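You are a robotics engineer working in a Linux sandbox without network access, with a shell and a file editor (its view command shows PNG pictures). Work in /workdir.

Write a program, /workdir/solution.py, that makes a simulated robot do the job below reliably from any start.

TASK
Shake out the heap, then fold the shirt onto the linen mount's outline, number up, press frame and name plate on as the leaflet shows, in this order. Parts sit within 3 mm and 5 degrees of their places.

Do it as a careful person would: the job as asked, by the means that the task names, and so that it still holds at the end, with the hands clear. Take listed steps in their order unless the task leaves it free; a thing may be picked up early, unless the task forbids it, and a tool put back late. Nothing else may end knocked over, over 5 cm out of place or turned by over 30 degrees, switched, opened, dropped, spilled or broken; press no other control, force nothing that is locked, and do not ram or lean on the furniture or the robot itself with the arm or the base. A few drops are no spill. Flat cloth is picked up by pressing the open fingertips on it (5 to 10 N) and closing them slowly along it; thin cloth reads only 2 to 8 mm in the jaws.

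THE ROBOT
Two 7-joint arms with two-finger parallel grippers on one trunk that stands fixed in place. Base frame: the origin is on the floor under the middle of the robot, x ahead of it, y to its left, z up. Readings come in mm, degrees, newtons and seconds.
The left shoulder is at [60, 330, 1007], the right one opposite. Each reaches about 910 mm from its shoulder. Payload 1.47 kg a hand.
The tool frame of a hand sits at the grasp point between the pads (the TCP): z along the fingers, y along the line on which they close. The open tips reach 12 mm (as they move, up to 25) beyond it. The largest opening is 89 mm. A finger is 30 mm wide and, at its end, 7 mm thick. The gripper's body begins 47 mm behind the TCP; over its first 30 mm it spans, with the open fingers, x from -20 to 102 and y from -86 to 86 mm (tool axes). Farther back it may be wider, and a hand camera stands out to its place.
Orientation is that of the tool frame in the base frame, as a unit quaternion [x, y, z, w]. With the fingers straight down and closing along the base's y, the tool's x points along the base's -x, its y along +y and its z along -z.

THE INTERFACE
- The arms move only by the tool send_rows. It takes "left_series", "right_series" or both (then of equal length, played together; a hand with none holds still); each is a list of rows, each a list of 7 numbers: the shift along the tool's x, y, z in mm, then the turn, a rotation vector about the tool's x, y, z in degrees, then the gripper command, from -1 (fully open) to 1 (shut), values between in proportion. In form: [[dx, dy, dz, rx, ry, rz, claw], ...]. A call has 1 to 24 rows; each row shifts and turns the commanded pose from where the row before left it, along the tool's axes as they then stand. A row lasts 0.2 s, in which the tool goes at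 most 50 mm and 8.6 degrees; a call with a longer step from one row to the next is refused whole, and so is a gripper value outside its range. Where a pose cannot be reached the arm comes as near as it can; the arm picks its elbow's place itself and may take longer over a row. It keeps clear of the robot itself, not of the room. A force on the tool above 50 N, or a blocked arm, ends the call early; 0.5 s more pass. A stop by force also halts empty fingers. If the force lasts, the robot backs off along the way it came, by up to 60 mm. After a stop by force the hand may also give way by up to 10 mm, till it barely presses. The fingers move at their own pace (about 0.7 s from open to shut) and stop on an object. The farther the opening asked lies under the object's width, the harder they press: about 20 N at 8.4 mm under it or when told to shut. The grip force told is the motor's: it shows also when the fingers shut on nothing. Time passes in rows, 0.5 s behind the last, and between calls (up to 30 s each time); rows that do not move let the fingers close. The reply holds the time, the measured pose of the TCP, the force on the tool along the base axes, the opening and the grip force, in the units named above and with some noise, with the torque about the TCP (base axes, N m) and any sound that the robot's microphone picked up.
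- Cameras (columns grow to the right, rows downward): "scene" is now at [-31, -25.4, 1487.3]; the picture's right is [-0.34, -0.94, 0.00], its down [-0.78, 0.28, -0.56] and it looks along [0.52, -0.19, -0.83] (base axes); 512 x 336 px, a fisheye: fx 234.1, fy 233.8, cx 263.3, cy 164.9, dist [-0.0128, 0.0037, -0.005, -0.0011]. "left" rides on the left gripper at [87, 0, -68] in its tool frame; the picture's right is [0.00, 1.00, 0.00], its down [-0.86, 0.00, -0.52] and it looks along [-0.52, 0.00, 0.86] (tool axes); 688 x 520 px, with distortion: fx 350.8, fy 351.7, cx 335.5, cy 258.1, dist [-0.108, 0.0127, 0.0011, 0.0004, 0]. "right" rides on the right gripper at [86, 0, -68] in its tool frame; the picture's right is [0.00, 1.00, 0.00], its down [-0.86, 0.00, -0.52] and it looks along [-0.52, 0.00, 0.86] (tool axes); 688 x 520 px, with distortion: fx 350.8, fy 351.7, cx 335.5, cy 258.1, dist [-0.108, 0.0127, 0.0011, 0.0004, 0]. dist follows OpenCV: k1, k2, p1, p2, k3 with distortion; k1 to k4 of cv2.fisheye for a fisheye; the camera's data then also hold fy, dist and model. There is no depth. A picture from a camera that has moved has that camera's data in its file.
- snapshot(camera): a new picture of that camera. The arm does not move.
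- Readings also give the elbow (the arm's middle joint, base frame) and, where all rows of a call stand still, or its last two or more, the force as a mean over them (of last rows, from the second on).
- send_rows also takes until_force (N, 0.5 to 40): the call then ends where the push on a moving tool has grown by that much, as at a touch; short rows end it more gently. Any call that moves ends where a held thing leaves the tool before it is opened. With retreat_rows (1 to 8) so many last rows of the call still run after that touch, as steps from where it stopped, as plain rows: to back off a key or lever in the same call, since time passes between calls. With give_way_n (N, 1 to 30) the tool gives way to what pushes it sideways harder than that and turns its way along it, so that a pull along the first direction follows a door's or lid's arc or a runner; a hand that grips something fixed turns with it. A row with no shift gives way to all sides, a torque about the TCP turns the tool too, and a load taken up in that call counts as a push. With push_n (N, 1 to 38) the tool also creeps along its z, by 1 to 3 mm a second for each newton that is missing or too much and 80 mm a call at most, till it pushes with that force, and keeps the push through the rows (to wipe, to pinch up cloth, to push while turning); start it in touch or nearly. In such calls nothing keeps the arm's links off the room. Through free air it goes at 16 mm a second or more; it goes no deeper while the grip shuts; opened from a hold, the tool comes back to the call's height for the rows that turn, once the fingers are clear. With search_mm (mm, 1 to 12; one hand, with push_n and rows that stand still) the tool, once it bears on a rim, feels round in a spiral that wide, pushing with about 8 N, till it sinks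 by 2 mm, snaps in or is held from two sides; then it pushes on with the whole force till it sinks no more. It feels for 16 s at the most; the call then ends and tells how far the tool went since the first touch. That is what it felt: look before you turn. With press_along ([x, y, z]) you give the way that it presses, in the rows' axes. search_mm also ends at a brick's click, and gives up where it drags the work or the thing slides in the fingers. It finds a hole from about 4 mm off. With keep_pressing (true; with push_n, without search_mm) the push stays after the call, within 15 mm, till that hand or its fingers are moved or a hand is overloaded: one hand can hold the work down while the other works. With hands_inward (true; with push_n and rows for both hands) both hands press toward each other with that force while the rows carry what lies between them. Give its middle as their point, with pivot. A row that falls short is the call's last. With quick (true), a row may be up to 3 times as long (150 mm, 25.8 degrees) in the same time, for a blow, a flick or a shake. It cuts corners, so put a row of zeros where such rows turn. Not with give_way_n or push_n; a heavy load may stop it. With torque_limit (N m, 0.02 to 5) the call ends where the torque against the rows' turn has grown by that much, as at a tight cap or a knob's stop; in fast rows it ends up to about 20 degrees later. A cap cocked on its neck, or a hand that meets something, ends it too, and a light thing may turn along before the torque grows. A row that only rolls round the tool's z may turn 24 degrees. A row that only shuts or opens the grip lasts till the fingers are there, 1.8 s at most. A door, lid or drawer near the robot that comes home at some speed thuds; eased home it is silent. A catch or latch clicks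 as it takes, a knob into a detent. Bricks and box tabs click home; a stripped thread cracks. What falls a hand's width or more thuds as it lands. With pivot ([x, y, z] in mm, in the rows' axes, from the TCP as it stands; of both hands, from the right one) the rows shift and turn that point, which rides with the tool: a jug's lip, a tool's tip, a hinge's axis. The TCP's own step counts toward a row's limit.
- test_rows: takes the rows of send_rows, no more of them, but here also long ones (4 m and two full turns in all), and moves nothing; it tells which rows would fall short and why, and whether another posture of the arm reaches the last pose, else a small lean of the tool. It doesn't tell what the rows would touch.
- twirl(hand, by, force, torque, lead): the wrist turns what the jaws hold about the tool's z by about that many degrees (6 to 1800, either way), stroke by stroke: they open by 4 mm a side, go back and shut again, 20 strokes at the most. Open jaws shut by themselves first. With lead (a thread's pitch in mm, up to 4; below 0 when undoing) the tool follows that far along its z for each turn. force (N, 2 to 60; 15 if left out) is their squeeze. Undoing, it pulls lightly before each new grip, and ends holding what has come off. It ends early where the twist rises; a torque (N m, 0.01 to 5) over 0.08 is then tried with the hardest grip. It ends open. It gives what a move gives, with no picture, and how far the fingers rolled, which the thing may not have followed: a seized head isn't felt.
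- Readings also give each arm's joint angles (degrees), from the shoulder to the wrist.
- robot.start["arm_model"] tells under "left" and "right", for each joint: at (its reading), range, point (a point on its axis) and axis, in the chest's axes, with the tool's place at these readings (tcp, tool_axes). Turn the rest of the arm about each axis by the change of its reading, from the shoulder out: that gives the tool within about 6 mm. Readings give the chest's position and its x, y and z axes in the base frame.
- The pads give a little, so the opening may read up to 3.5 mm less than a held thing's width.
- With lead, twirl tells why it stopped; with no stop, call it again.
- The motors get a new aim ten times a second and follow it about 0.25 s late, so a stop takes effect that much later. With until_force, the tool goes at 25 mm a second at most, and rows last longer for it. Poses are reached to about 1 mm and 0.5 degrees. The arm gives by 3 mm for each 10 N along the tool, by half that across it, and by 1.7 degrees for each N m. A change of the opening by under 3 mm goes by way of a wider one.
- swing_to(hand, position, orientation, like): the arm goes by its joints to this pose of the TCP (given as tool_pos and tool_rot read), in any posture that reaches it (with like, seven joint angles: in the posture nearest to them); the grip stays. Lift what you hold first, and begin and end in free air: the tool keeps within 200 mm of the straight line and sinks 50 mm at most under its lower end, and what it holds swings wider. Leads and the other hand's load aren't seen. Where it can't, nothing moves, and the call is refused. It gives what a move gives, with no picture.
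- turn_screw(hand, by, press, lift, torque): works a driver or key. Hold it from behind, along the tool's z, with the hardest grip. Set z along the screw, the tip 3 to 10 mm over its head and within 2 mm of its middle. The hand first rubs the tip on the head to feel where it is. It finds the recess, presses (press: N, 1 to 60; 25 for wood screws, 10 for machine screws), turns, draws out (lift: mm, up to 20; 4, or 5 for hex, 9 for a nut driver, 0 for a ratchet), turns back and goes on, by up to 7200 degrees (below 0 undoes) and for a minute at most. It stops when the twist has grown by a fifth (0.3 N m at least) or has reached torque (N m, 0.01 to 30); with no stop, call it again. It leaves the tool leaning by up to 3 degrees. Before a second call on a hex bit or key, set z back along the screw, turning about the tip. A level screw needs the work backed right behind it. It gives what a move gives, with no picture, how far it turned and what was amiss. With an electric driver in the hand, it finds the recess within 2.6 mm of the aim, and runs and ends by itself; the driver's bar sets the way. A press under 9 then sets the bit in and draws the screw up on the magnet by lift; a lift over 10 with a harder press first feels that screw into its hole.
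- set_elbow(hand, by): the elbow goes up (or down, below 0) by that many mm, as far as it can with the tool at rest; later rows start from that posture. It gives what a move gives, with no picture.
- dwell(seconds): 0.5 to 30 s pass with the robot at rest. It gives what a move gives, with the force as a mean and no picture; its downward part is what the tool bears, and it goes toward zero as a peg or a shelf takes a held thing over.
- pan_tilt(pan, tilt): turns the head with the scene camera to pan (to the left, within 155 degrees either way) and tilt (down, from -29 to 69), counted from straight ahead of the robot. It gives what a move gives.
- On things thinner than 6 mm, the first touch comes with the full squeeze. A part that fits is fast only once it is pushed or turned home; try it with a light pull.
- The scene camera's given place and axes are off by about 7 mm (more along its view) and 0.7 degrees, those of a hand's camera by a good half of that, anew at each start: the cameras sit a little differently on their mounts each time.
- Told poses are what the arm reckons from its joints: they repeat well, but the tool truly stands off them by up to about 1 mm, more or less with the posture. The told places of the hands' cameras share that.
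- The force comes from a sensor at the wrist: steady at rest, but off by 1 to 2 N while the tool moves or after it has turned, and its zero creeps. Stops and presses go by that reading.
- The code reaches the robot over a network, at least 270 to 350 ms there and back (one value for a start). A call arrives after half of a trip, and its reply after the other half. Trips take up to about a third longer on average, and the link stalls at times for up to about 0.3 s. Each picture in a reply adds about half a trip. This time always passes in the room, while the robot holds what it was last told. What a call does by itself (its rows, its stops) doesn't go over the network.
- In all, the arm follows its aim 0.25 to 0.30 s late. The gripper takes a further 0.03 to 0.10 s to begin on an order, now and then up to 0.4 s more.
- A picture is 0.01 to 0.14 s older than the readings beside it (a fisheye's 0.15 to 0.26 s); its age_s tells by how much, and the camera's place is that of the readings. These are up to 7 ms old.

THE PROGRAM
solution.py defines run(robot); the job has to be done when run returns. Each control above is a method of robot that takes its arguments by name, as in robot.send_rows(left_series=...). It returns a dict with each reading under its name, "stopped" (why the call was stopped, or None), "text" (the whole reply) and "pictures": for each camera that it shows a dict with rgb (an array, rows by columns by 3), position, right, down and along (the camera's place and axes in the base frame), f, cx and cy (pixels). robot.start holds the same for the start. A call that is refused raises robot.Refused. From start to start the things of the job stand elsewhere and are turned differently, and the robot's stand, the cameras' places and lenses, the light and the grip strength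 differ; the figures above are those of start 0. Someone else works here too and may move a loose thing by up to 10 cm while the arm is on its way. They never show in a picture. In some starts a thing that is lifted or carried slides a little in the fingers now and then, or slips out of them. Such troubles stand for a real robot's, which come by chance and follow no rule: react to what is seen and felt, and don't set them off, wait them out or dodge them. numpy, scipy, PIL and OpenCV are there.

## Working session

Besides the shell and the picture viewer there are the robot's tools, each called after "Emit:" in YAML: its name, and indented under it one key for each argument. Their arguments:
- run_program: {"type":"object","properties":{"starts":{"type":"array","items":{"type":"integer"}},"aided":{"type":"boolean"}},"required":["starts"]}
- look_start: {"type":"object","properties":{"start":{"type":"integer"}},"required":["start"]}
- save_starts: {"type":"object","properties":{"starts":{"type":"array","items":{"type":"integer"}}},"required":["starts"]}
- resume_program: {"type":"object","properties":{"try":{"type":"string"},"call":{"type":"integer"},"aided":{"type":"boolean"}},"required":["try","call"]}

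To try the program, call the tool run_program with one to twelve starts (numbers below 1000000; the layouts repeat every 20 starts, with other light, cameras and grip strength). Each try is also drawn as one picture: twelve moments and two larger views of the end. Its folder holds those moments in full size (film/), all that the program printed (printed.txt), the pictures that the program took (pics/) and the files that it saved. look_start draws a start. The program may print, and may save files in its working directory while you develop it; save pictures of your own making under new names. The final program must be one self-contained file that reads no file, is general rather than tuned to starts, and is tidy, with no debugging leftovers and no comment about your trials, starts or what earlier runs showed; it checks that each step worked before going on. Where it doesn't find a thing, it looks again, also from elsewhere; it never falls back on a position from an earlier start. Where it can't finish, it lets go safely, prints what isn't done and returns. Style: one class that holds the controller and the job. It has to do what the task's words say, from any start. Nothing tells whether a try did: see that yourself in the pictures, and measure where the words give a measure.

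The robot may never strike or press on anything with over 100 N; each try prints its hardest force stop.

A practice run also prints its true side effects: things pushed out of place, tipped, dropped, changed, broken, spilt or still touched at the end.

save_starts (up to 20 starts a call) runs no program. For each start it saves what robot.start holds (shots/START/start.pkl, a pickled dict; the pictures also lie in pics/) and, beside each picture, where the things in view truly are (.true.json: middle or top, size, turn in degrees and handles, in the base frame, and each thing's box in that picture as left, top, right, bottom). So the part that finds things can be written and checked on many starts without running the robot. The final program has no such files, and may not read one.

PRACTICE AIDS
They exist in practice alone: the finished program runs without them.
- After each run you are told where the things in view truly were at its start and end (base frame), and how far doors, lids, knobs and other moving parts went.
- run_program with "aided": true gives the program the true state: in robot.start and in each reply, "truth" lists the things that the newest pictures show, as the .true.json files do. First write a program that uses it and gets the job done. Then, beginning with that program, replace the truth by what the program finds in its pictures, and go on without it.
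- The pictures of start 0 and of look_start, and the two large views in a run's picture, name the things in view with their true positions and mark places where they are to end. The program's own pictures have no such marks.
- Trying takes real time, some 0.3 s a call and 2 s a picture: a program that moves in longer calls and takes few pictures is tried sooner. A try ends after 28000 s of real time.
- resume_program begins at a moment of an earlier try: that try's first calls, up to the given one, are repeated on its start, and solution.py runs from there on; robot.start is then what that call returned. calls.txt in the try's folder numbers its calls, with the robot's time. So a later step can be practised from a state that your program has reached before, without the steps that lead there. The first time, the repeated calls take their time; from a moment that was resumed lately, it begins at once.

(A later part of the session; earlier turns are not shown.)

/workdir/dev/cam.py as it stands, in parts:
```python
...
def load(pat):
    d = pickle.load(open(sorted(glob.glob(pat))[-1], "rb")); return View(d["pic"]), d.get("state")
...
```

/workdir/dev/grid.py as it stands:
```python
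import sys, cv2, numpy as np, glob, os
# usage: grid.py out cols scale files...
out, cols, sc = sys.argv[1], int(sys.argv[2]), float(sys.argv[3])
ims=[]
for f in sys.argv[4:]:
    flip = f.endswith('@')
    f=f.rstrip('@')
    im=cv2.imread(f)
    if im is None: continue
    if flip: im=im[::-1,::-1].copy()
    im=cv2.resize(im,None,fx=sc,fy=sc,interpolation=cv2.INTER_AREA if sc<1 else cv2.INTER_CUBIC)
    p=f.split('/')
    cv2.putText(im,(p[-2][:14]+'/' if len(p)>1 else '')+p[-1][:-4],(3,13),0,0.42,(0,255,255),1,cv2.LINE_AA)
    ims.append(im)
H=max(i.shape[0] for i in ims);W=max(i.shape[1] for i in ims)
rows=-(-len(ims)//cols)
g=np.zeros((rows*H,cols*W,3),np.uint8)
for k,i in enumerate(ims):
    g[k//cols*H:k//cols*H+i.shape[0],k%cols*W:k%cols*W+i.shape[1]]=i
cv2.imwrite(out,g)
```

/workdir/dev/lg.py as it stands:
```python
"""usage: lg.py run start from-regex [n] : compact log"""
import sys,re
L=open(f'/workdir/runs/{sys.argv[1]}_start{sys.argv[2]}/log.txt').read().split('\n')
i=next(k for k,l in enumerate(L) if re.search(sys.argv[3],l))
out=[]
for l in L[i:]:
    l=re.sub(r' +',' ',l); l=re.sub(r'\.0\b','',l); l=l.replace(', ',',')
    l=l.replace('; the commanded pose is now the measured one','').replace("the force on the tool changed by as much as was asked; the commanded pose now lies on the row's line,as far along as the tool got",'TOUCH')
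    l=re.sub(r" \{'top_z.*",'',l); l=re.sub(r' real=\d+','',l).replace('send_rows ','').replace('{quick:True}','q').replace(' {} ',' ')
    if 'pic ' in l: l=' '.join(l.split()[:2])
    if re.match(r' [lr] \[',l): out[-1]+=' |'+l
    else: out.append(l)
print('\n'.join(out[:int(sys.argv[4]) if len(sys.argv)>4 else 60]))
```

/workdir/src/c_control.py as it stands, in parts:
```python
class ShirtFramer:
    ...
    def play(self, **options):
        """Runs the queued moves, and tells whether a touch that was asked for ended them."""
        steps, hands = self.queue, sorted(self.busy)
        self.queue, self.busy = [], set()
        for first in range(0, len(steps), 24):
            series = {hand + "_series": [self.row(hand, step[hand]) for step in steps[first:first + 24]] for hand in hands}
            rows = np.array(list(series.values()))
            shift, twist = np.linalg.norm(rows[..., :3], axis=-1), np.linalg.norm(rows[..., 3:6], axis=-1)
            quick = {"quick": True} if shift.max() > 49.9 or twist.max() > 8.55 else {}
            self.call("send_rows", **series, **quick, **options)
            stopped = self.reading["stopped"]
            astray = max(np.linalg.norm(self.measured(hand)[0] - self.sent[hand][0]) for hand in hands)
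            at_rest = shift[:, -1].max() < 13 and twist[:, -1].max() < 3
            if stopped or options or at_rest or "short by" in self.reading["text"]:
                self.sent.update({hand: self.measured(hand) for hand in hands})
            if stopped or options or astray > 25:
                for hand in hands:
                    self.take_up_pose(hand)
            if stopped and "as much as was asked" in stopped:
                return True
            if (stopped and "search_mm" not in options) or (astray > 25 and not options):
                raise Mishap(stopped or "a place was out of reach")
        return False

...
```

View /tmp/a.png

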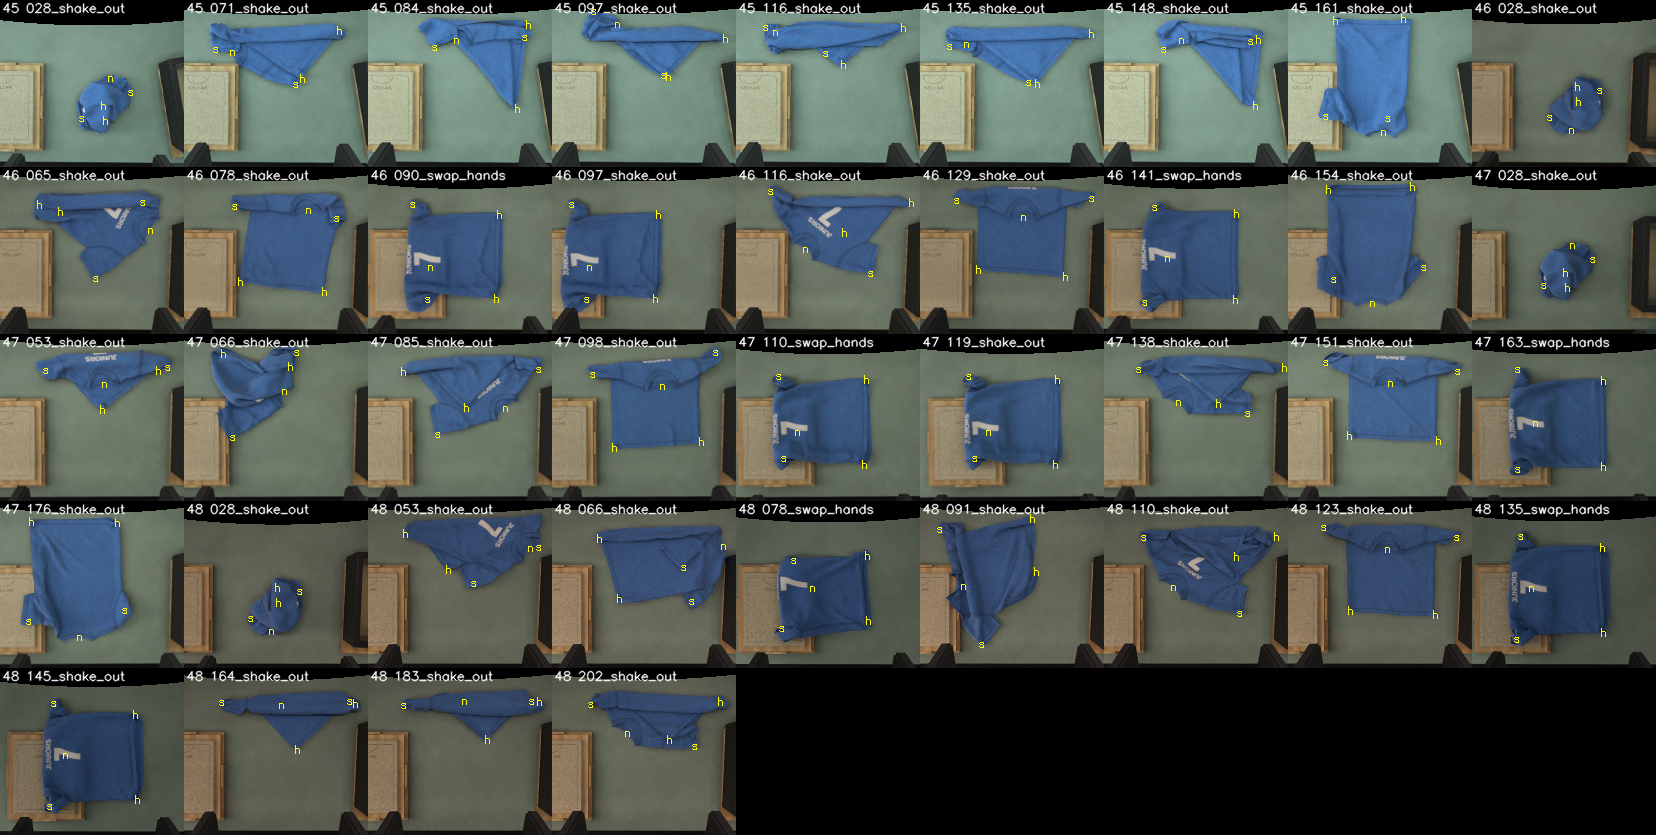

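View /tmp/b.png

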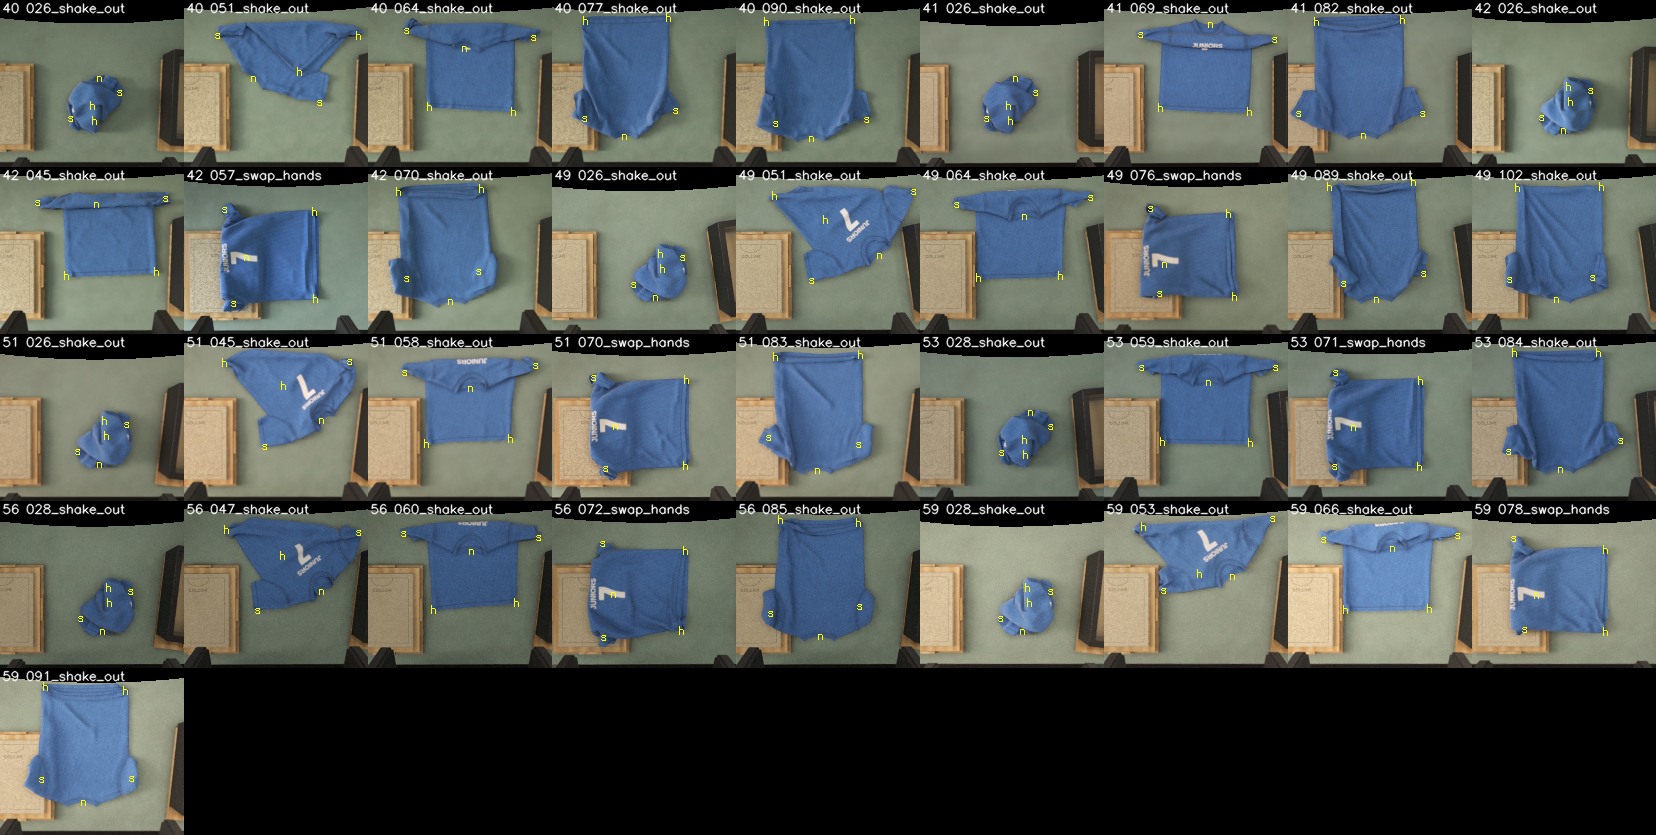

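```bash
cd /workdir; f() { python3 dev/lg.py 014 $1 "$2" $3 | grep -v "true box\|true name\|swing_to\|> locate" | sed 's/ el\[[^]]*\]//g; s/ q\[[^]]*\]//g; s/ h-\?0 l-\?0 r-\?0//g' | cut -c1-200; }; f 53 '> carry_frame' 100
```

```text
 > carry_frame() 
 > grip_rails({left:[-60,116.5],right:[60,-116.5]}) 
 #162 2 t=427.8 | l [324,-96,959] h4 l0 r0 e[1.5,0.7,1.4] F[-0.4,-0.9,0] g44.9/0
 #164 2 t=432.4 | r [457,-321,957] h4 l0 r0 e[-0.8,-0.7,0.1] F[0.1,0,0] g45.2/0
 #165 5 t=434.2 | l [322,-96,849] h4 l0 r0 e[0.1,0,-0.5] F[-0.6,-0.7,0.4] g44.9/0 | r [459,-320,850] h4 l0 r0 e[0.8,1.2,0.6] F[0,0.1,0] g45.2/0
 #166 16 {until_force:3} t=437.2 | l [323,-97,824] h4 l0 r0 e[0.2,-0.5,20.4] F[-0.3,0.2,0.2] g44.9/0
 TEXT stopped in row 11 (left hand): TOUCH
 #167 1 t=438.2 | l [322,-96,824] h4 l0 r0 e[-0.8,0.8,-0.4] F[-0.5,-0.1,0.1] g44.9/0
 #168 16 {until_force:3} t=441.1 | r [459,-320,824] h4 l0 r0 e[0.8,1,20.8] F[-0.2,-0.1,0.7] g45.2/0
 TEXT stopped in row 11 (right hand): TOUCH
 #169 1 t=442.2 | r [458,-320,824] h4 l0 r0 e[-0.5,0.3,-0.3] F[-0.3,-0.2,0.7] g45.2/0
 #170 6 t=444.7 | l [323,-97,826] h4 l0 r0 e[0.2,-0.2,1.3] F[-1.1,0.1,2.5] g17.9/28 | r [459,-320,826] h4 l0 r0 e[0.6,0.4,1.6] F[-0.6,0.5,2.2] g17.9/28
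 < grip_rails = {left:824.2,right:824.6}
 #171 12 t=447.9 | l [249,25,908] e[0.2,0.9,0.2] F[1,0.7,-1.9] g17.9/28 | r [367,-210,907] e[-0.1,-0.1,-1.2] F[-0.7,-1,-3.3] g17.9/28
 > seat_frame({left:[-60,116.5],right:[60,-116.5]},{left:846,right:846}) 
 #172 4 t=449.6 | l [250,25,866] e[0.3,1.2,0] F[0.4,1.2,-1.7] g17.9/28 | r [367,-210,864] e[-0,0,-1.5] F[-0.6,-1.1,-3.5] g17.9/28
 #173 11 {until_force:6} t=452.3 | l [249,24,851] e[0.1,0.5,7.1] F[0.4,1.6,-2.2] g17.9/28 | r [368,-210,851] e[0.5,-0.3,7.1] F[-0.3,-1.5,-3] g17.9/27
 TEXT stopped in row 9 (left hand): TOUCH
 #174 3 {push_n:4} t=453.7 | l [249,24,851] e[0,0.2,-0.4] F[0.2,3.3,-0.1] g17.9/28 | r [368,-211,847] e[0.4,-0.6,-4] F[0.9,-4.3,-1.6] g17.9/28
 #175 3 {push_n:4} t=455.2 | l [251,24,851] e[-0.9,-0,-0.1] F[-2.7,6.1,2.2] g17.9/28 | r [370,-211,845] e[-0.3,-0.6,-2.3] F[0.2,-5.2,-1.6] g17.9/28
 #176 3 {push_n:4} t=456.6 | l [252,26,851] e[0.1,0.2,0.2] F[-1,4.9,-0.6] g17.9/28 | r [370,-208,844] e[0.1,-0.4,-0.8] F[0.8,-7.2,-0.9] g17.9/28
 #177 3 {push_n:4} t=458.1 | l [250,27,851] e[0.8,0.8,0.1] F[0.2,7.4,0.2] g17.9/29 | r [368,-208,843] e[0.6,0.1,-0.8] F[2.3,-7.5,-1.3] g17.9/28
 #178 3 {push_n:4} t=459.5 | l [247,27,851] e[0.1,0.4,0.1] F[0.4,7,0.2] g17.9/28 | r [365,-208,842] e[0.3,-0.5,-1.7] F[1.8,-8.1,-0.9] g17.9/28
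 #179 3 {push_n:4} t=460.9 | l [246,25,851] e[-0.7,1.5,-0.3] F[-0.7,9.1,-0.9] g17.9/28 | r [365,-210,840] e[-0.1,0.6,-1.3] F[1.8,-7.3,-0.9] g17.9/28
 #180 3 {push_n:4} t=462.3 | l [246,22,851] e[-0.1,0.5,0] F[-1.8,10.3,-0.3] g17.9/28 | r [365,-213,839] e[-0.1,0.1,-1.2] F[1.9,-8.2,-1.4] g18.5/28
 #181 3 {push_n:4} t=463.8 | l [248,20,851] e[-1.2,-0.8,0.1] F[-3.2,8.7,-0.2] g17.9/28 | r [367,-213,838] e[-0.1,-0.6,-1.2] F[0.5,-9,-0.2] g18.5/28
 #182 3 {push_n:4} t=465.2 | l [252,21,851] e[-0.2,0.2,-0.1] F[-4.5,9.7,0.6] g17.9/28 | r [370,-213,837] e[0.5,-0.1,-1.2] F[2,-9.6,-1] g18.5/28
 #183 3 {push_n:4} t=466.6 | l [255,22,851] e[0.3,-0.4,0.1] F[-4.3,10.4,1.1] g17.9/28 | r [372,-213,835] e[-0.3,-1.1,-1.6] F[2.5,-10.1,-1.7] g18.5/28
 #184 3 {push_n:4} t=468.1 | l [255,25,851] e[0.4,-0.4,0.3] F[-2.5,8.7,0.3] g17.9/28 | r [373,-210,834] e[0.5,-0.7,-0.9] F[2.3,-11.9,0.6] g18.5/28
 #185 3 {push_n:4} t=469.5 | l [250,26,851] e[0.6,1,-0.2] F[-0.7,11,0.8] g17.9/28 | r [368,-208,834] e[0.9,0.5,-0.4] F[3.7,-11,-1.4] g18.5/28
 #186 3 {push_n:4} t=471 | l [244,26,851] e[0.4,0.6,0.3] F[-1.6,11,0.5] g17.9/28 | r [362,-209,833] e[0.1,-0.2,-0.9] F[4.3,-12.1,-1.1] g18.5/28
 #187 3 {push_n:4} t=472.4 | l [243,24,851] e[-0.6,1.1,-0.3] F[-1.7,12,-0.6] g17.9/28 | r [362,-210,832] e[-0.4,1.1,-0.9] F[2.9,-10.2,-1] g18.5/28
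 #188 5 {push_n:12} t=474.2 | l [243,22,851] e[-0.1,-1.6,-0.1] F[-3.6,13.4,7.8] g18.5/27 | r [362,-212,827] e[0.2,-1.1,-5] F[-2,-15.2,11.2] g18.9/28
 #189 5 {push_n:22} t=476 | l [243,22,851] e[0.1,-0.1,-0.1] F[-6.4,17.2,16] g18.5/28 | r [362,-212,827] e[0.2,0,0] F[-4.5,-16.5,18.8] g18.9/28
 ! seat_frame: the frame does not click home
 ! carry_frame: the frame does not click home
 ! fit_frame: the frame does not click home
 > set_down() 
 #190 22 {until_force:5} t=477.2 | l [244,22,850] e[0.5,-0.1,129.7] F[1,0.9,-3] g18.5/28 | r [363,-212,827] e[1.1,-0.1,130.5] F[-0.7,-1.1,-1.5] g18.5/29
 TEXT stopped in row 2 (right hand): TOUCH
 > open_up((left,right)) 
 #191 8 t=480.1 | l [244,22,970] e[-0.1,0.3,0] F[0.6,-0.3,0.2] g44.9/0 | r [361,-211,969] e[-1.9,0.4,-0.6] F[0.1,0.1,0.1] g45.2/0
 #193 2 t=483.4 | l [400,322,1120] h90 l0 r0 e[0.4,-0.4,0.2] F[0.9,0.6,0.5] g88.8/0
 #195 2 t=486.9 | r [400,-477,1120] h-90 l0 r0 e[0,0.6,0] F[0.9,0.4,0.1] g88.8/0
 > fit_frame() 
 > find_frame() 
pic p197_find_frame_l
 true glazed box frame [303,-92,786] 0 5 [740,833]
pic p199_find_frame_l
 true glazed box frame [303,-92,786] 0 5 [740,833]
pic p202_find_frame_r
 true glazed box frame [303,-92,786] 0 5 [740,833]
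 true linen mount [380,149,759] 0 0 [752,767]
pic p204_find_frame_r
 true glazed box frame [303,-92,786] 0 5 [740,833]
 true linen mount [380,149,759] 0 0 [752,767]
pic p206_find_frame_r
 true glazed box frame [303,-92,786] 0 5 [740,833]
 true linen mount [380,149,759] 0 0 [752,767]
pic p207_find_frame_r
 true glazed box frame [303,-92,786] 0 5 [740,833]
 true linen mount [380,149,759] 0 0 [752,767]
pic p208_find_frame_r
 true glazed box frame [303,-92,786] 0 5 [740,833]
 true linen mount [380,149,759] 0 0 [752,767]
 ! locate: the frame is not found
 ! find_frame: the frame is not found
 ! fit_frame: the frame is not found
 > set_down() 
 > open_up((left,right)) 
 #209 4 t=513.5 | l [400,322,1120] h90 l0 r-0 e[0,0.1,0] F[0.6,0.7,0.4] g44.9/0 | r [338,-618,1140] h0 l-18 r-0 e[-0.2,-0.9,0] F[0.5,-0.3,-0.5] g44.9/0
 #210 2 t=514.7 | l [400,321,1120] h90 l0 r0 e[0.4,-1,0] F[0.7,0.7,0.6] g88.8/0
 #212 2 t=519.3 | r [400,-478,1120] h-90 l0 r0 e[0,0,0.2] F[1,0.4,0.4] g88.4/0
 > fit_frame() 
```

```bash
cd /workdir; python3 dev/grid.py /tmp/a.png 4 0.55 $(ls runs/014_start53/p1[5-9]*.png runs/014_start53/p2*.png | head -12)
```

```text
(no output)
```

View /tmp/a.png

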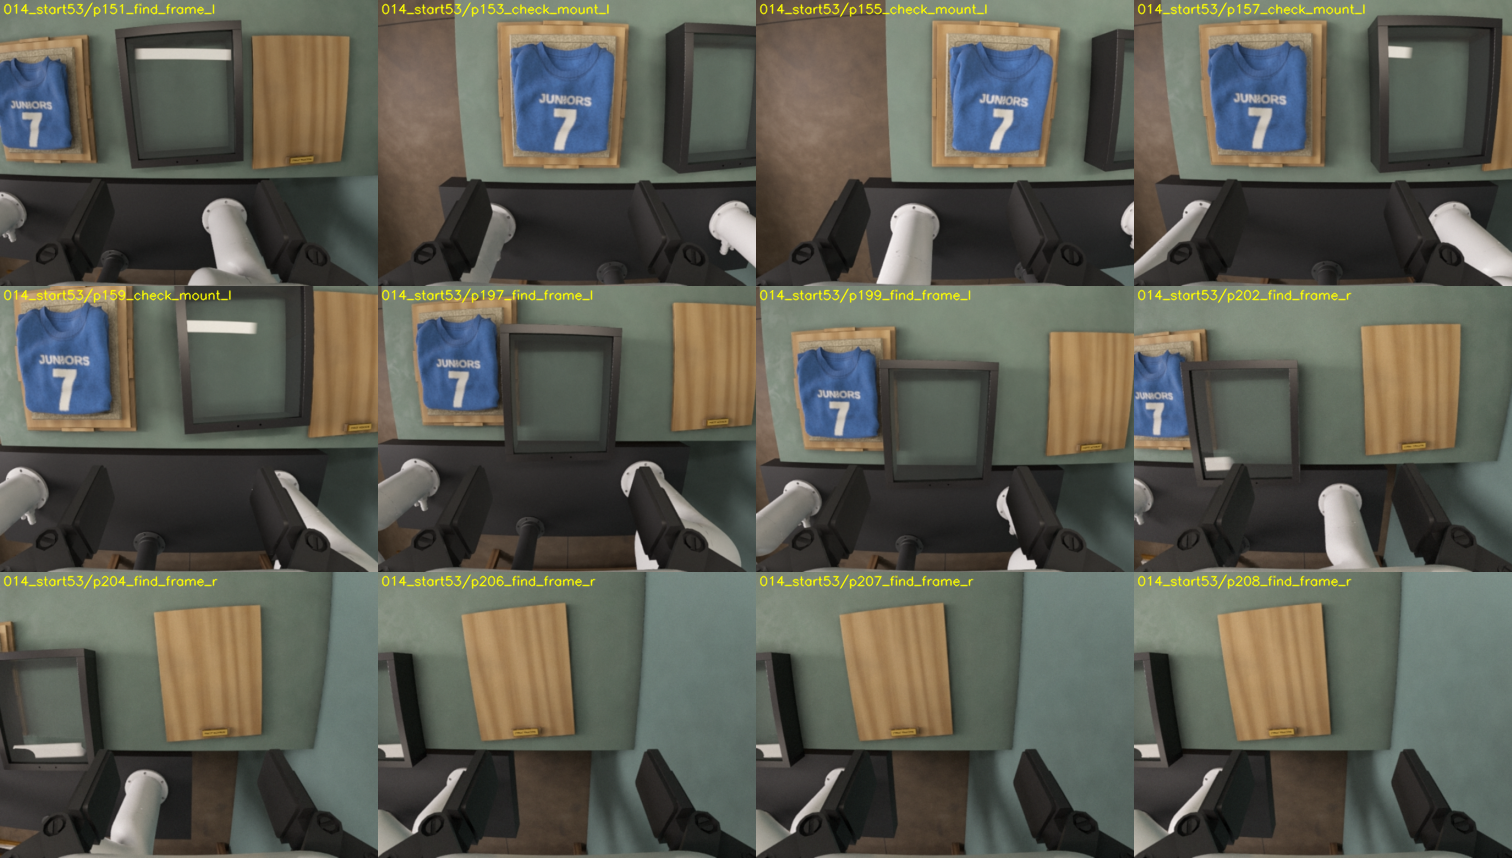

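```bash
cd /workdir; for s in 40 41 42 49 51 53 56 59; do echo "== $s"; grep -A40 '> check_mount' runs/014_start$s/log.txt | awk '/> check_mount/{f=1} f&&/[<!] locate/{print; f=0}'; done; f() { python3 dev/lg.py 014 $1 "$2" $3 | grep -v "true box\|swing_to\|> locate" | sed 's/ el\[[^]]*\]//g; s/ q\[[^]]*\]//g; s/ h-\?0 l-\?0 r-\?0//g' | cut -c1-200; }; f 42 '> seat_frame' 26 | grep -v "true name"; f 59 '> fit_plate' 110 | grep -v "true glazed\|true linen"
```

```text
== 40
   < locate = ([381.3, 250.1, -0.0],28.3)
    ! locate: the mount is not found
== 41
   < locate = ([379.1, 249.0, 0.7],29.1)
   < locate = ([378.8, 248.7, 0.7],30.1)
== 42
   < locate = ([381.8, 261.7, 0.3],28.6)
    ! locate: the mount is not found
== 49
   < locate = ([380.5, 249.1, -0.1],28.5)
    ! locate: the mount is not found
== 51
   < locate = ([379.8, 250.0, 0.3],28.0)
   < locate = ([311.9, 372.8, 0.1],23.0)
== 53
   < locate = ([380.3, 150.2, -0.5],28.7)
   < locate = ([308.3, -93.3, -0.5],12.6)
== 56
   < locate = ([379.0, 348.8, 0.2],28.0)
    ! locate: the mount is not found
== 59
   < locate = ([379.6, 149.0, -0.4],28.7)
   < locate = ([379.4, 149.3, -0.1],31.0)
   < locate = ([379.8, 149.2, -0.1],31.4)
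 > seat_frame({left:[-60,116.5],right:[60,-116.5]},{left:846,right:846}) 
 #182 4 t=473.5 | l [318,377,864] e[-3.1,-0.7,-2.2] F[-1.8,3.4,-2.1] g17.9/28 | r [442,144,864] e[-0.5,-1.4,-1.7] F[2,-3.6,-2.8] g17.9/28
 #183 11 {until_force:6} t=476.9 | l [321,378,846] e[-0.3,0.4,1.9] F[-3.2,1.1,1] g17.9/28 | r [443,145,846] e[0.3,-0.9,1.9] F[0.2,-1,-1.5] g17.9/29
 TEXT heard: snap | stopped in row 11 (right hand): TOUCH
 > open_up((left,right)) 
 > find_frame() 
 #184 7 t=479.6 | l [322,378,970] e[0.7,-0.2,0] F[0,0.1,-0.1] g44.8/0 | r [443,145,970] e[0.5,0.7,0.5] F[0,-0.1,0.2] g44.8/0
 #186 2 t=483.2 | r [401,-447,1119] h-90 l0 r0 e[0.7,0,-0.8] F[0.3,0.4,0.1] g88.9/0
 #188 2 t=487.5 | l [320,262,1141] h0 l-18 r0 e[-0.5,-0.2,0.8] F[0.3,0.3,-0.3] g88.9/0
pic p189_find_frame_l
 true glazed box frame [381,261,796] 0 0 [760,832]
 true linen mount [381,261,759] 0 0 [752,767]
 < locate = ([381.6,261.3,0.6],93.1)
RESULT None
 > fit_plate() 
 > find_plate() 
pic p192_find_plate_r
 true glazed box frame [381,261,796] 0 0 [760,832]
 > fit_plate() 
 > find_plate() 
pic p232_find_plate_r
 true name plate [233,-513,757] -6 0 [751,763]
 < find_plate = 751
 > pick_plate(right,751) 
 #235 2 t=598.5 | r [233,-514,940] h84 l-30 r0 e[-0.2,-0.1,0.2] F[0,0.6,-0.1] g44/0
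 #236 5 t=600.4 | r [233,-513,839] h84 l-30 r0 e[-0.1,0.2,-0.3] F[0.1,0.7,0.2] g44/0
 > see_plate(right,763,25) 
pic p237_see_plate_r
 true name plate [233,-513,757] -6 0 [751,763]
 < see_plate = [233.2,-512.8,-6.1]
 #238 4 t=603.5 | r [233,-512,799] h84 l-30 r0 e[-0.4,0.4,-0.5] F[-0.3,0.7,0.1] g35.5/0
 #239 13 {until_force:2.5} t=606.1 | r [234,-513,780] h84 l-30 r0 e[1,-0.5,18.3] F[0.6,0.1,0.8] g35.5/0
 TEXT stopped in row 9 (right hand): TOUCH
 #240 10 t=609.7 | r [234,-513,786] h84 l-30 r0 e[-0.6,0.1,-0.4] F[0.3,0,-0.2] g16.8/25
 #241 4 t=611.4 | r [235,-513,798] h84 l-30 r0 e[0.6,0.4,0] F[0.3,0,-0.8] g16/22
 #242 24 t=613.4 | r [324,-433,797] h89 l-30 r0 e[30.8,-467.9,-79.4] F[0.9,0.2,0.1] g0/21
 TEXT stopped in row 7 (right hand): the held thing left the tool
 ! fit_plate: stopped in row 7 (right hand): the held thing left the tool
 > set_down() 
 > open_up((left,right)) 
 #243 8 t=616.6 | l [400,321,1120] h90 l0 r-0 e[0.1,-1.6,0] F[-0.4,0.2,0.2] g45.1/0 | r [323,-434,970] h84 l-30 r-0 e[-1,-1.6,-0.2] F[0.4,0.2,-0.1] g44.8/0
 #244 2 t=617.8 | l [400,320,1120] h90 l0 r0 e[-0.2,-1,0.2] F[-0.5,0.3,-0.1] g88.3/0
 #246 2 t=623.8 | r [400,-478,1119] h-90 l0 r0 e[0,0.1,-0.7] F[0.2,-0.3,-0.1] g88.8/0
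 > fit_plate() 
 > find_plate() 
pic p248_find_plate_r
 true name plate [274,-501,757] -4 180 [751,762]
 < find_plate = 751
 > pick_plate(right,751) 
 #251 2 t=637.4 | r [272,-501,940] h87 l-30 r0 e[-0.5,0.9,0] F[0.1,0.1,0.1] g44/0
 #252 5 t=639.3 | r [272,-502,840] h87 l-30 r0 e[-0.5,-0.5,0] F[0.3,0,0.3] g44/0
 > see_plate(right,763,25) 
pic p253_see_plate_r
 true name plate [274,-501,757] -4 180 [751,762]
 < see_plate = [274.3,-502.5,-4.4]
 #254 4 t=641.9 | r [275,-502,800] h86 l-30 r0 e[0.7,0.1,-0.1] F[0.3,0,0.2] g36/0
 #255 13 {until_force:2.5} t=644.4 | r [274,-503,780] h86 l-30 r0 e[-0.3,-0.1,18.1] F[0,-0.2,0.7] g36/0
 TEXT stopped in row 9 (right hand): TOUCH
 #256 10 t=647.9 | r [274,-503,786] h86 l-30 r-0 e[-0.1,0,0.2] F[0,0,0] g0/23
 TEXT stopped in row 8 (right hand): the held thing left the tool
 ! pick_plate: stopped in row 8 (right hand): the held thing left the tool
 ! fit_plate: stopped in row 8 (right hand): the held thing left the tool
 > set_down() 
 > open_up((left,right)) 
 #257 9 t=651.3 | l [400,320,1120] h90 l0 r-0 e[0,0,0] F[-0.6,0.7,0] g44.8/0 | r [273,-502,970] h86 l-30 r-0 e[-0.6,0.1,0] F[-0.1,0.2,-0.4] g44.8/0
 #258 2 t=652.5 | l [400,322,1120] h90 l0 r0 e[-0.1,0.2,0.3] F[-0.4,0.6,-0.1] g88.8/0
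 #260 2 t=658.8 | r [400,-478,1120] h-90 l0 r0 e[-0.3,0.1,-0.1] F[0.2,-0.3,0.1] g88.8/0
 > fit_plate() 
 > find_plate() 
pic p262_find_plate_r
 true name plate [259,-501,757] -8 180 [751,762]
 < find_plate = 751
 > pick_plate(right,751) 
 #265 2 t=672.3 | r [258,-501,940] h81 l-30 r0 e[-0.1,-0.4,0] F[0.1,0,0.1] g44/0
 #266 5 t=674.2 | r [258,-500,839] h81 l-30 r0 e[-0.4,0.1,-0.3] F[-0.3,-0.2,-0.2] g44/0
 > see_plate(right,763,25) 
pic p267_see_plate_r
 true name plate [259,-501,757] -8 180 [751,762]
 < see_plate = [259.2,-502.1,-7.7]
 #268 4 t=677.4 | r [259,-503,800] h82 l-30 r0 e[0.1,-0.6,-0.1] F[0,0.1,-0.2] g36.5/0
 #269 13 {until_force:2.5} t=679.5 | r [259,-502,786] h82 l-30 r0 e[0.2,0.3,24.2] F[0,0,0.9] g36.5/0
 TEXT stopped in row 7 (right hand): TOUCH
 #270 10 t=683.4 | r [259,-502,792] h83 l-30 r0 e[-0.2,0.3,0] F[-0.2,-0.3,0] g0/23
 ! pick_plate: the fingers missed the name plate
 ! fit_plate: the fingers missed the name plate
 > set_down() 
 > open_up((left,right)) 
 #271 9 t=686.8 | l [400,321,1120] h90 l0 r-0 e[0.1,-0.1,0] F[-0.2,0.5,-0.2] g44.5/0 | r [259,-501,970] h83 l-30 r0 e[0.1,0.1,-0.4] F[-0.2,-0.3,-0.4] g44.8/0
 #272 2 t=688.1 | l [400,322,1120] h90 l0 r0 e[-0.1,0.1,0.3] F[0,0.4,-0.2] g88.8/0
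 #274 2 t=694.3 | r [400,-479,1120] h-90 l0 r0 e[0,-0.1,0.2] F[-0.1,-0.4,0.2] g88.8/0
 > fit_plate() 
 > find_plate() 
pic p276_find_plate_r
 true name plate [259,-501,757] -8 180 [751,762]
```

```bash
cd /workdir; f() { python3 dev/lg.py 014 $1 "$2" $3 | grep -v "true box\|swing_to\|> locate" | sed 's/ el\[[^]]*\]//g; s/ h-\?0 l-\?0 r-\?0//g' | cut -c1-200; }; f 40 '> fit_plate' 130 | grep -v "true glazed\|true linen"; f 59 '> fit_frame' 60 | grep "true glazed\|!\|grip_rails\|locate" 
```

```text
 > fit_plate() 
 > find_plate() 
pic p214_find_plate_r
 true name plate [238,-453,757] -2 0 [751,763]
 < find_plate = 751
 > pick_plate(right,751) 
 #217 2 t=587.6 | r [239,-456,940] h87 l-30 r0 e[0.1,0.3,0.2] F[0.6,0,-0.7] g44/0 q[-28,-33,-24,150,8,82,-136]
 #218 5 t=589.5 | r [238,-456,840] h87 l-30 r0 e[-1.3,-0.5,0] F[0.4,0.1,-0.3] g44/0 q[-25,-21,-29,159,11,63,-145]
 > see_plate(right,763,25) 
pic p219_see_plate_r
 true name plate [238,-453,757] -2 0 [751,763]
 < see_plate = [238.7,-456.6,-2.2]
 #220 4 t=592.7 | r [240,-457,799] h88 l-30 r0 e[1.1,-0.1,-0.8] F[0.5,-0.3,-0.6] g36.1/0 q[-22,-12,-31,160,16,54,-151]
 #221 13 {until_force:2.5} t=595.3 | r [239,-457,780] h88 l-30 r0 e[0.3,-0.1,18.4] F[0.2,-0.2,1.2] g36.1/0 q[-20,-8,-32,161,20,50,-156]
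 TEXT stopped in row 9 (right hand): TOUCH
 #222 10 t=599 | r [238,-457,786] h88 l-30 r0 e[-0.8,0.1,-0.5] F[-3.3,-0.3,0.9] g17.1/22 q[-21,-9,-32,161,18,52,-154]
 #223 10 t=602.5 | r [239,-457,788] h88 l-30 r0 e[0.2,0,0.3] F[-0.3,-0.4,0.3] g16/24 q[-21,-10,-32,161,18,52,-154]
 #224 4 t=604.1 | r [239,-456,799] h88 l-30 r0 e[0,0.4,-0.3] F[-0.2,0,-0.7] g16/24 q[-22,-13,-32,161,16,54,-152]
 #225 24 t=610 | r [296,105,878] h90 l-30 r0 e[2.6,-0.6,1.5] F[-0.2,-0.1,-0.5] g16/24 q[38,2,23,140,50,18,-74]
 #226 5 t=611.9 | r [297,248,879] h90 l-30 r0 e[3.8,-0.9,2.1] F[0.1,0.1,-0.6] g16/24 q[51,22,16,115,22,17,-44]
 > seat_plate(right,[243.6,248.7,0.2]) 
 #227 6 t=613.9 | r [246,248,881] h90 l-30 r0 e[2.7,-1.2,2] F[0.1,0,-0.5] g16/24 q[56,19,16,120,21,14,-38]
 > see_plate(right,856,20) 
pic p228_see_plate_r
 true name plate [248,251,851] 0 1 [845,857]
 < see_plate = [247.5,248,-0]
 #229 5 t=616.9 | r [240,250,869] h91 l-30 r0 e[0.2,0.2,0.2] F[-0.1,-0.1,-0.3] g16/24 q[56,20,17,121,21,12,-39]
 #230 3 {push_n:12,search_mm:5,press_along:(-0.5,-0,0.9)} t=618.9 | r [240,251,868] h91 l-30 r0 e[0.1,1.1,-1.7] F[0,-0.5,0.4] g16/24 q[57,20,16,121,19,12,-38]
 TEXT the right tool went since the first touch: [-0.5,0.8,-0.4] | heard: pop | stopped in row 3 (right hand): it sank and bears again,or is held from two sides
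 #231 5 t=620.8 | r [243,249,879] h90 l-30 r0 e[-0.5,0.2,0.3] F[0,0.1,-0.5] g16/24 q[56,19,16,120,20,14,-38]
 > see_plate(right,856,20) 
pic p232_see_plate_r
 true name plate [244,252,849] 0 1 [843,855]
 < see_plate = [244,249.3,0.4]
 #233 4 t=623.5 | r [244,248,869] h90 l-30 r0 e[0.7,0,-0.6] F[0.4,0.1,0.2] g16/24 q[56,20,17,121,20,12,-38]
 #234 3 {push_n:12,search_mm:5,press_along:(-0.5,0,0.9)} t=625.7 | r [242,249,869] h90 l-30 r0 e[-0.6,0.5,-0.4] F[0,-0.3,0.2] g16/24 q[57,20,16,121,19,11,-37]
 TEXT the right tool went since the first touch: [-0.9,0.4,0] | stopped in row 3 (right hand): it sank and bears again,or is held from two sides
 #235 5 t=627.5 | r [244,249,878] h90 l-30 r0 e[0.2,0.5,-0.5] F[0,-0.2,-0.7] g16/24 q[56,19,16,120,19,14,-38]
 > see_plate(right,856,20) 
pic p236_see_plate_r
 true name plate [245,253,847] 0 0 [842,853]
 < see_plate = [244.9,249.4,0.2]
 #237 4 t=630.2 | r [243,248,869] h90 l-30 r0 e[0.5,0.1,0.2] F[0,0,-0.3] g16/24 q[56,20,17,121,20,12,-38]
 #238 3 {push_n:12,search_mm:5,press_along:(-0.5,0,0.9)} t=632.2 | r [242,248,868] h90 l-30 r0 e[-0.5,0.2,-0.7] F[-0.1,-0.7,0.6] g16/24 q[56,20,17,121,20,12,-38]
 TEXT the right tool went since the first touch: [-0.3,-0.2,0] | stopped in row 3 (right hand): it sank and bears again,or is held from two sides
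 #239 7 t=634.4 | r [304,249,878] h90 l-30 r0 e[0.2,0.3,-0.6] F[-0.2,0,-0.4] g16/24 q[50,23,17,114,20,18,-43]
 ! seat_plate: the name plate's pins do not find their holes
 ! fit_plate: the name plate's pins do not find their holes
 > set_down() 
 #240 22 {until_force:5} t=636.6 | r [304,250,857] h90 l-30 r0 e[-0.1,0.5,109.1] F[0.1,-0.2,0.4] g16/24 q[49,26,18,115,20,15,-44]
 TEXT stopped in row 6 (right hand): TOUCH
 > open_up((left,right)) 
 #241 7 t=640 | l [400,352,1120] h90 l0 r0 e[0,-0.1,0] F[-0.1,-0.5,0.2] g45.1/0 q[-7,-26,2,116,1,89,85] | r [304,250,970] h90 l-30 r0 e[0.3,0.2,-0.2] F[0,-0.1,0.2] g44.8/0 q[49,15,17,110,17,30,-39]
 #242 2 t=641.2 | l [400,352,1120] h90 l0 r0 e[-0.1,0.2,-0.1] F[0.2,-0.4,0.4] g88.8/0 q[-7,-26,2,116,1,89,85]
 #244 2 t=645.8 | r [400,-449,1120] h-90 l0 r0 e[0.3,-0.1,0.4] F[-0.1,0,0.2] g88.8/0 q[-21,-22,1,113,0,88,70]
 > fit_plate() 
 > find_plate() 
pic p246_find_plate_l
 true name plate [305,253,826] 0 0 [820,832]
 < find_plate = 832
 > pick_plate(left,832) 
 #249 2 t=658.8 | l [304,253,1021] h-93 l-30 r0 e[0.2,-0.5,0.7] F[0.5,0.3,-0.2] g44/0 q[-29,-47,14,148,37,92,-117]
 #250 5 t=661.4 | l [304,255,920] h-93 l-30 r0 e[0.2,1.3,-0.4] F[0,0.4,-0.2] g44/0 q[-28,-42,19,161,42,76,-125]
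 > see_plate(left,844,25) 
pic p251_see_plate_l
 true name plate [305,253,826] 0 0 [820,832]
 < see_plate = [305.8,254.7,-0.3]
 #252 4 t=664.6 | l [305,254,880] h-90 l-30 r0 e[-1,-0.3,-0.2] F[0.1,0.4,0] g36.4/0 q[-27,-38,21,165,47,68,-127]
 #253 13 {until_force:2.5} t=668.1 | l [306,256,849] h-90 l-30 r0 e[0.4,1,6.4] F[-0.2,0.4,0.9] g36.4/0 q[-28,-32,24,167,50,61,-131]
 TEXT heard: snap | stopped in row 13 (left hand): TOUCH
 #254 10 t=671.7 | l [306,255,855] h-90 l-30 r0 e[0,-0.5,0.3] F[0.2,0,-0.4] g16/24 q[-28,-34,23,167,50,62,-130]
 #255 4 t=673.4 | l [307,256,867] h-90 l-30 r0 e[0.4,0.6,-0.5] F[0.3,0.1,-0.7] g16/24 q[-28,-36,22,166,48,64,-129]
 #256 2 t=674.6 | l [293,249,877] h-90 l-30 r0 e[-0.5,-0,-0.1] F[-0.1,-0.1,-0.4] g16/24 q[-26,-42,22,168,48,68,-126]
 > seat_plate(left,[243.6,248.7,0.2]) 
 #257 6 t=676.6 | l [244,248,879] h-90 l-30 r0 e[0.3,-1,-0.1] F[0.3,0.1,-0.6] g16/24 q[-25,-61,18,176,45,78,-122]
 > see_plate(left,856,20) 
pic p258_see_plate_l
 true name plate [244,247,850] 0 2 [843,856]
 < see_plate = [244.4,247.4,0.2]
 #259 4 t=679.3 | l [242,251,870] h-90 l-30 r0 e[-0.5,0.8,0.7] F[-0.1,0.1,-0.5] g16/24 q[-25,-60,17,177,45,77,-124]
 #260 3 {push_n:12,search_mm:5,press_along:(-0.5,0,0.9)} t=682.2 | l [242,251,861] h-90 l-30 r0 e[-0.6,0.9,-8] F[1,-0.4,-0.2] g16/24 q[-24,-58,18,178,46,75,-125]
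 TEXT the left tool went since the first touch: [-0.9,0.5,-3.7] | heard: snap | stopped in row 3 (left hand): it sank and bears again,or is held from two sides
 #261 9 t=686.2 | l [242,251,877] h-90 l-30 r-0 e[-0.5,0,-0.4] F[0,-0.3,-0.1] g0/20 q[-25,-60,16,176,44,78,-123]
 #262 5 t=688 | l [243,251,923] h-90 l-30 r-0 e[0.6,0.2,0.5] F[0,0,-0.3] g60.5/0 q[-27,-63,13,170,39,87,-119]
 > see_plate(left,838,20) 
pic p263_see_plate_l
 true name plate [242,250,832] 0 0 [827,838]
 < see_plate = [243,249.7,-0.2]
 > open_up((left)) 
 #264 5 t=691 | l [242,251,970] h-90 l-30 r-0 e[-0.6,0.2,-0.2] F[0.2,-0.1,-0.1] g45.1/0 q[-28,-65,10,164,36,94,-116]
 #266 2 t=697.2 | l [400,352,1120] h90 l0 r0 e[0,0.1,-0.2] F[0.1,-1.2,-0.1] g88.8/0 q[-5,-25,1,116,0,89,86]
RESULT None

 true glazed box frame [407,-532,787] -6 0 [751,823]
 < locate = ([406.4,-532.2,-6.2],84.1)
 > grip_rails({right:(0,116.5)}) 
 < grip_rails = {right:836}
 true glazed box frame [442,-212,776] -6 0 [740,812]
 < locate = ([443.1,-212.3,-6.2],75.7)
 true glazed box frame [442,-212,776] -6 0 [740,812]
 < locate = ([379.4,149.3,-0.1],31)
 > grip_rails({left:[-60,116.5],right:[60,-116.5]}) 
```

```bash
cd /workdir; grep -B2 "heard" runs/01[34]_start*/log.txt | grep -v "^--" | grep "heard\|#" | sed 's/runs\///; s/\/log.txt[-:] */ /; s/send_rows//; s/real=[0-9]*//; s/; the commanded.*//; s/TEXT //; s/stopped in row.*//; s/press_along[^}]*//' | awk '/#/{c=$0;next}{print c " => " substr($0,index($0," "))}' | cut -c1-190 | grep -n "" | grep -i "pop\|thud\|014" ; grep -n "true linen mount\|check_mount\|^ *> [a-z_]*" runs/014_start42/log.txt | head -0; python3 - <<'E'
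import pickle,glob
for f in sorted(glob.glob('/workdir/runs/014_start42/p*.pkl')):
    d=pickle.load(open(f,'rb'))
    t=[t['centre'] for t in d['truth'] or [] if t['name']=='mounting pad']
    print(f.split('/')[-1][:-4],t,end='; ')
E
```

```text
2:013_start0 #138  9 {until_force:15} t=406.1  =>  heard: snap, pop | 
4:013_start1 #102  9 {until_force:15} t=267.0  =>  heard: snap, pop | 
6:013_start11 #77  9 {until_force:15} t=194.1  =>  heard: snap, pop | 
11:013_start19 #67  3 {push_n:12,search_mm:5,} t=174.7  =>  the right tool went since the first touch: [-3.9, -1.8, -5.8] | heard: pop | 
22:013_start9 #113  9 {until_force:15} t=349.7  =>  heard: snap, pop | 
24:014_start40 #230  3 {push_n:12,search_mm:5,} t=618.9  =>  the right tool went since the first touch: [-0.5, 0.8, -0.4] | heard: pop | 
25:014_start40 #253  13 {until_force:2.5} t=668.1  =>  heard: snap | 
26:014_start40 #260  3 {push_n:12,search_mm:5,} t=682.2  =>  the left tool went since the first touch: [-0.9, 0.5, -3.7] | heard: snap | 
27:014_start40 #260  3 {push_n:12,search_mm:5,} t=682.2  =>  heard: snap
28:014_start41 #193  3 {push_n:12,search_mm:5,} t=527.5  =>  the right tool went since the first touch: [-4.2, 1.3, -5.8] | heard: snap, pop | 
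29:014_start41 #193  3 {push_n:12,search_mm:5,} t=527.5  =>  heard: snap | 
30:014_start42 #207  3 {push_n:12,search_mm:5,} t=534.8  =>  the right tool went since the first touch: [-2.7, -0.1, -5.6] | heard: snap | 
31:014_start42 #207  3 {push_n:12,search_mm:5,} t=534.8  =>  heard: snap | 
32:014_start56 #219  3 {push_n:12,search_mm:5,} t=571.9  =>  the left tool went since the first touch: [-0.2, 0.1, -0.9] | heard: snap | 
33:014_start56 #219  3 {push_n:12,search_mm:5,} t=571.9  =>  heard: snap
p007_calibrate_l [[380.0, 249.0, 749.0]]; p009_calibrate_l [[380.0, 249.0, 749.0]]; p011_calibrate_l [[380.0, 249.0, 749.0]]; p013_calibrate_l [[380.0, 249.0, 749.0]]; p016_calibrate_r [[380.0, 249.0, 749.0]]; p018_calibrate_r [[380.0, 249.0, 749.0]]; p020_calibrate_r [[380.0, 249.0, 749.0]]; p022_calibrate_r [[380.0, 249.0, 749.0]]; p026_shake_out_r [[380.0, 249.0, 749.0]]; p031_dangle_s [[380.0, 249.0, 749.0]]; p033_dangle_l [[380.0, 249.0, 749.0]]; p045_shake_out_r [[380.0, 249.0, 749.0]]; p050_hang_by_hem_s []; p057_swap_hands_l []; p062_hang_by_hem_s []; p070_shake_out_r [[380.0, 249.0, 749.0]]; p082_tuck_in_r [[380.0, 249.0, 749.0]]; p094_tuck_in_r [[381.0, 261.0, 749.0]]; p105_see_packet_r [[381.0, 261.0, 749.0]]; p108_check_mount_l [[381.0, 261.0, 749.0]]; p114_hang_s [[381.0, 261.0, 749.0]]; p121_see_packet_l [[381.0, 261.0, 749.0]]; p126_hang_s [[381.0, 261.0, 749.0]]; p133_see_packet_l [[381.0, 261.0, 749.0]]; p138_hang_s [[381.0, 261.0, 749.0]]; p145_see_packet_l [[381.0, 261.0, 749.0]]; p148_find_frame_r [[381.0, 261.0, 749.0]]; p163_find_frame_l []; p165_check_mount_l [[381.0, 261.0, 749.0]]; p167_check_mount_l [[381.0, 261.0, 749.0]]; p169_check_mount_l [[381.0, 261.0, 749.0]]; p189_find_frame_l [[381.0, 261.0, 749.0]]; p192_find_plate_r [[381.0, 261.0, 749.0]];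 p197_see_plate_r [[381.0, 261.0, 749.0]]; p205_see_plate_r [[381.0, 261.0, 749.0]]; p210_see_plate_r [[381.0, 261.0, 749.0]]; 
```

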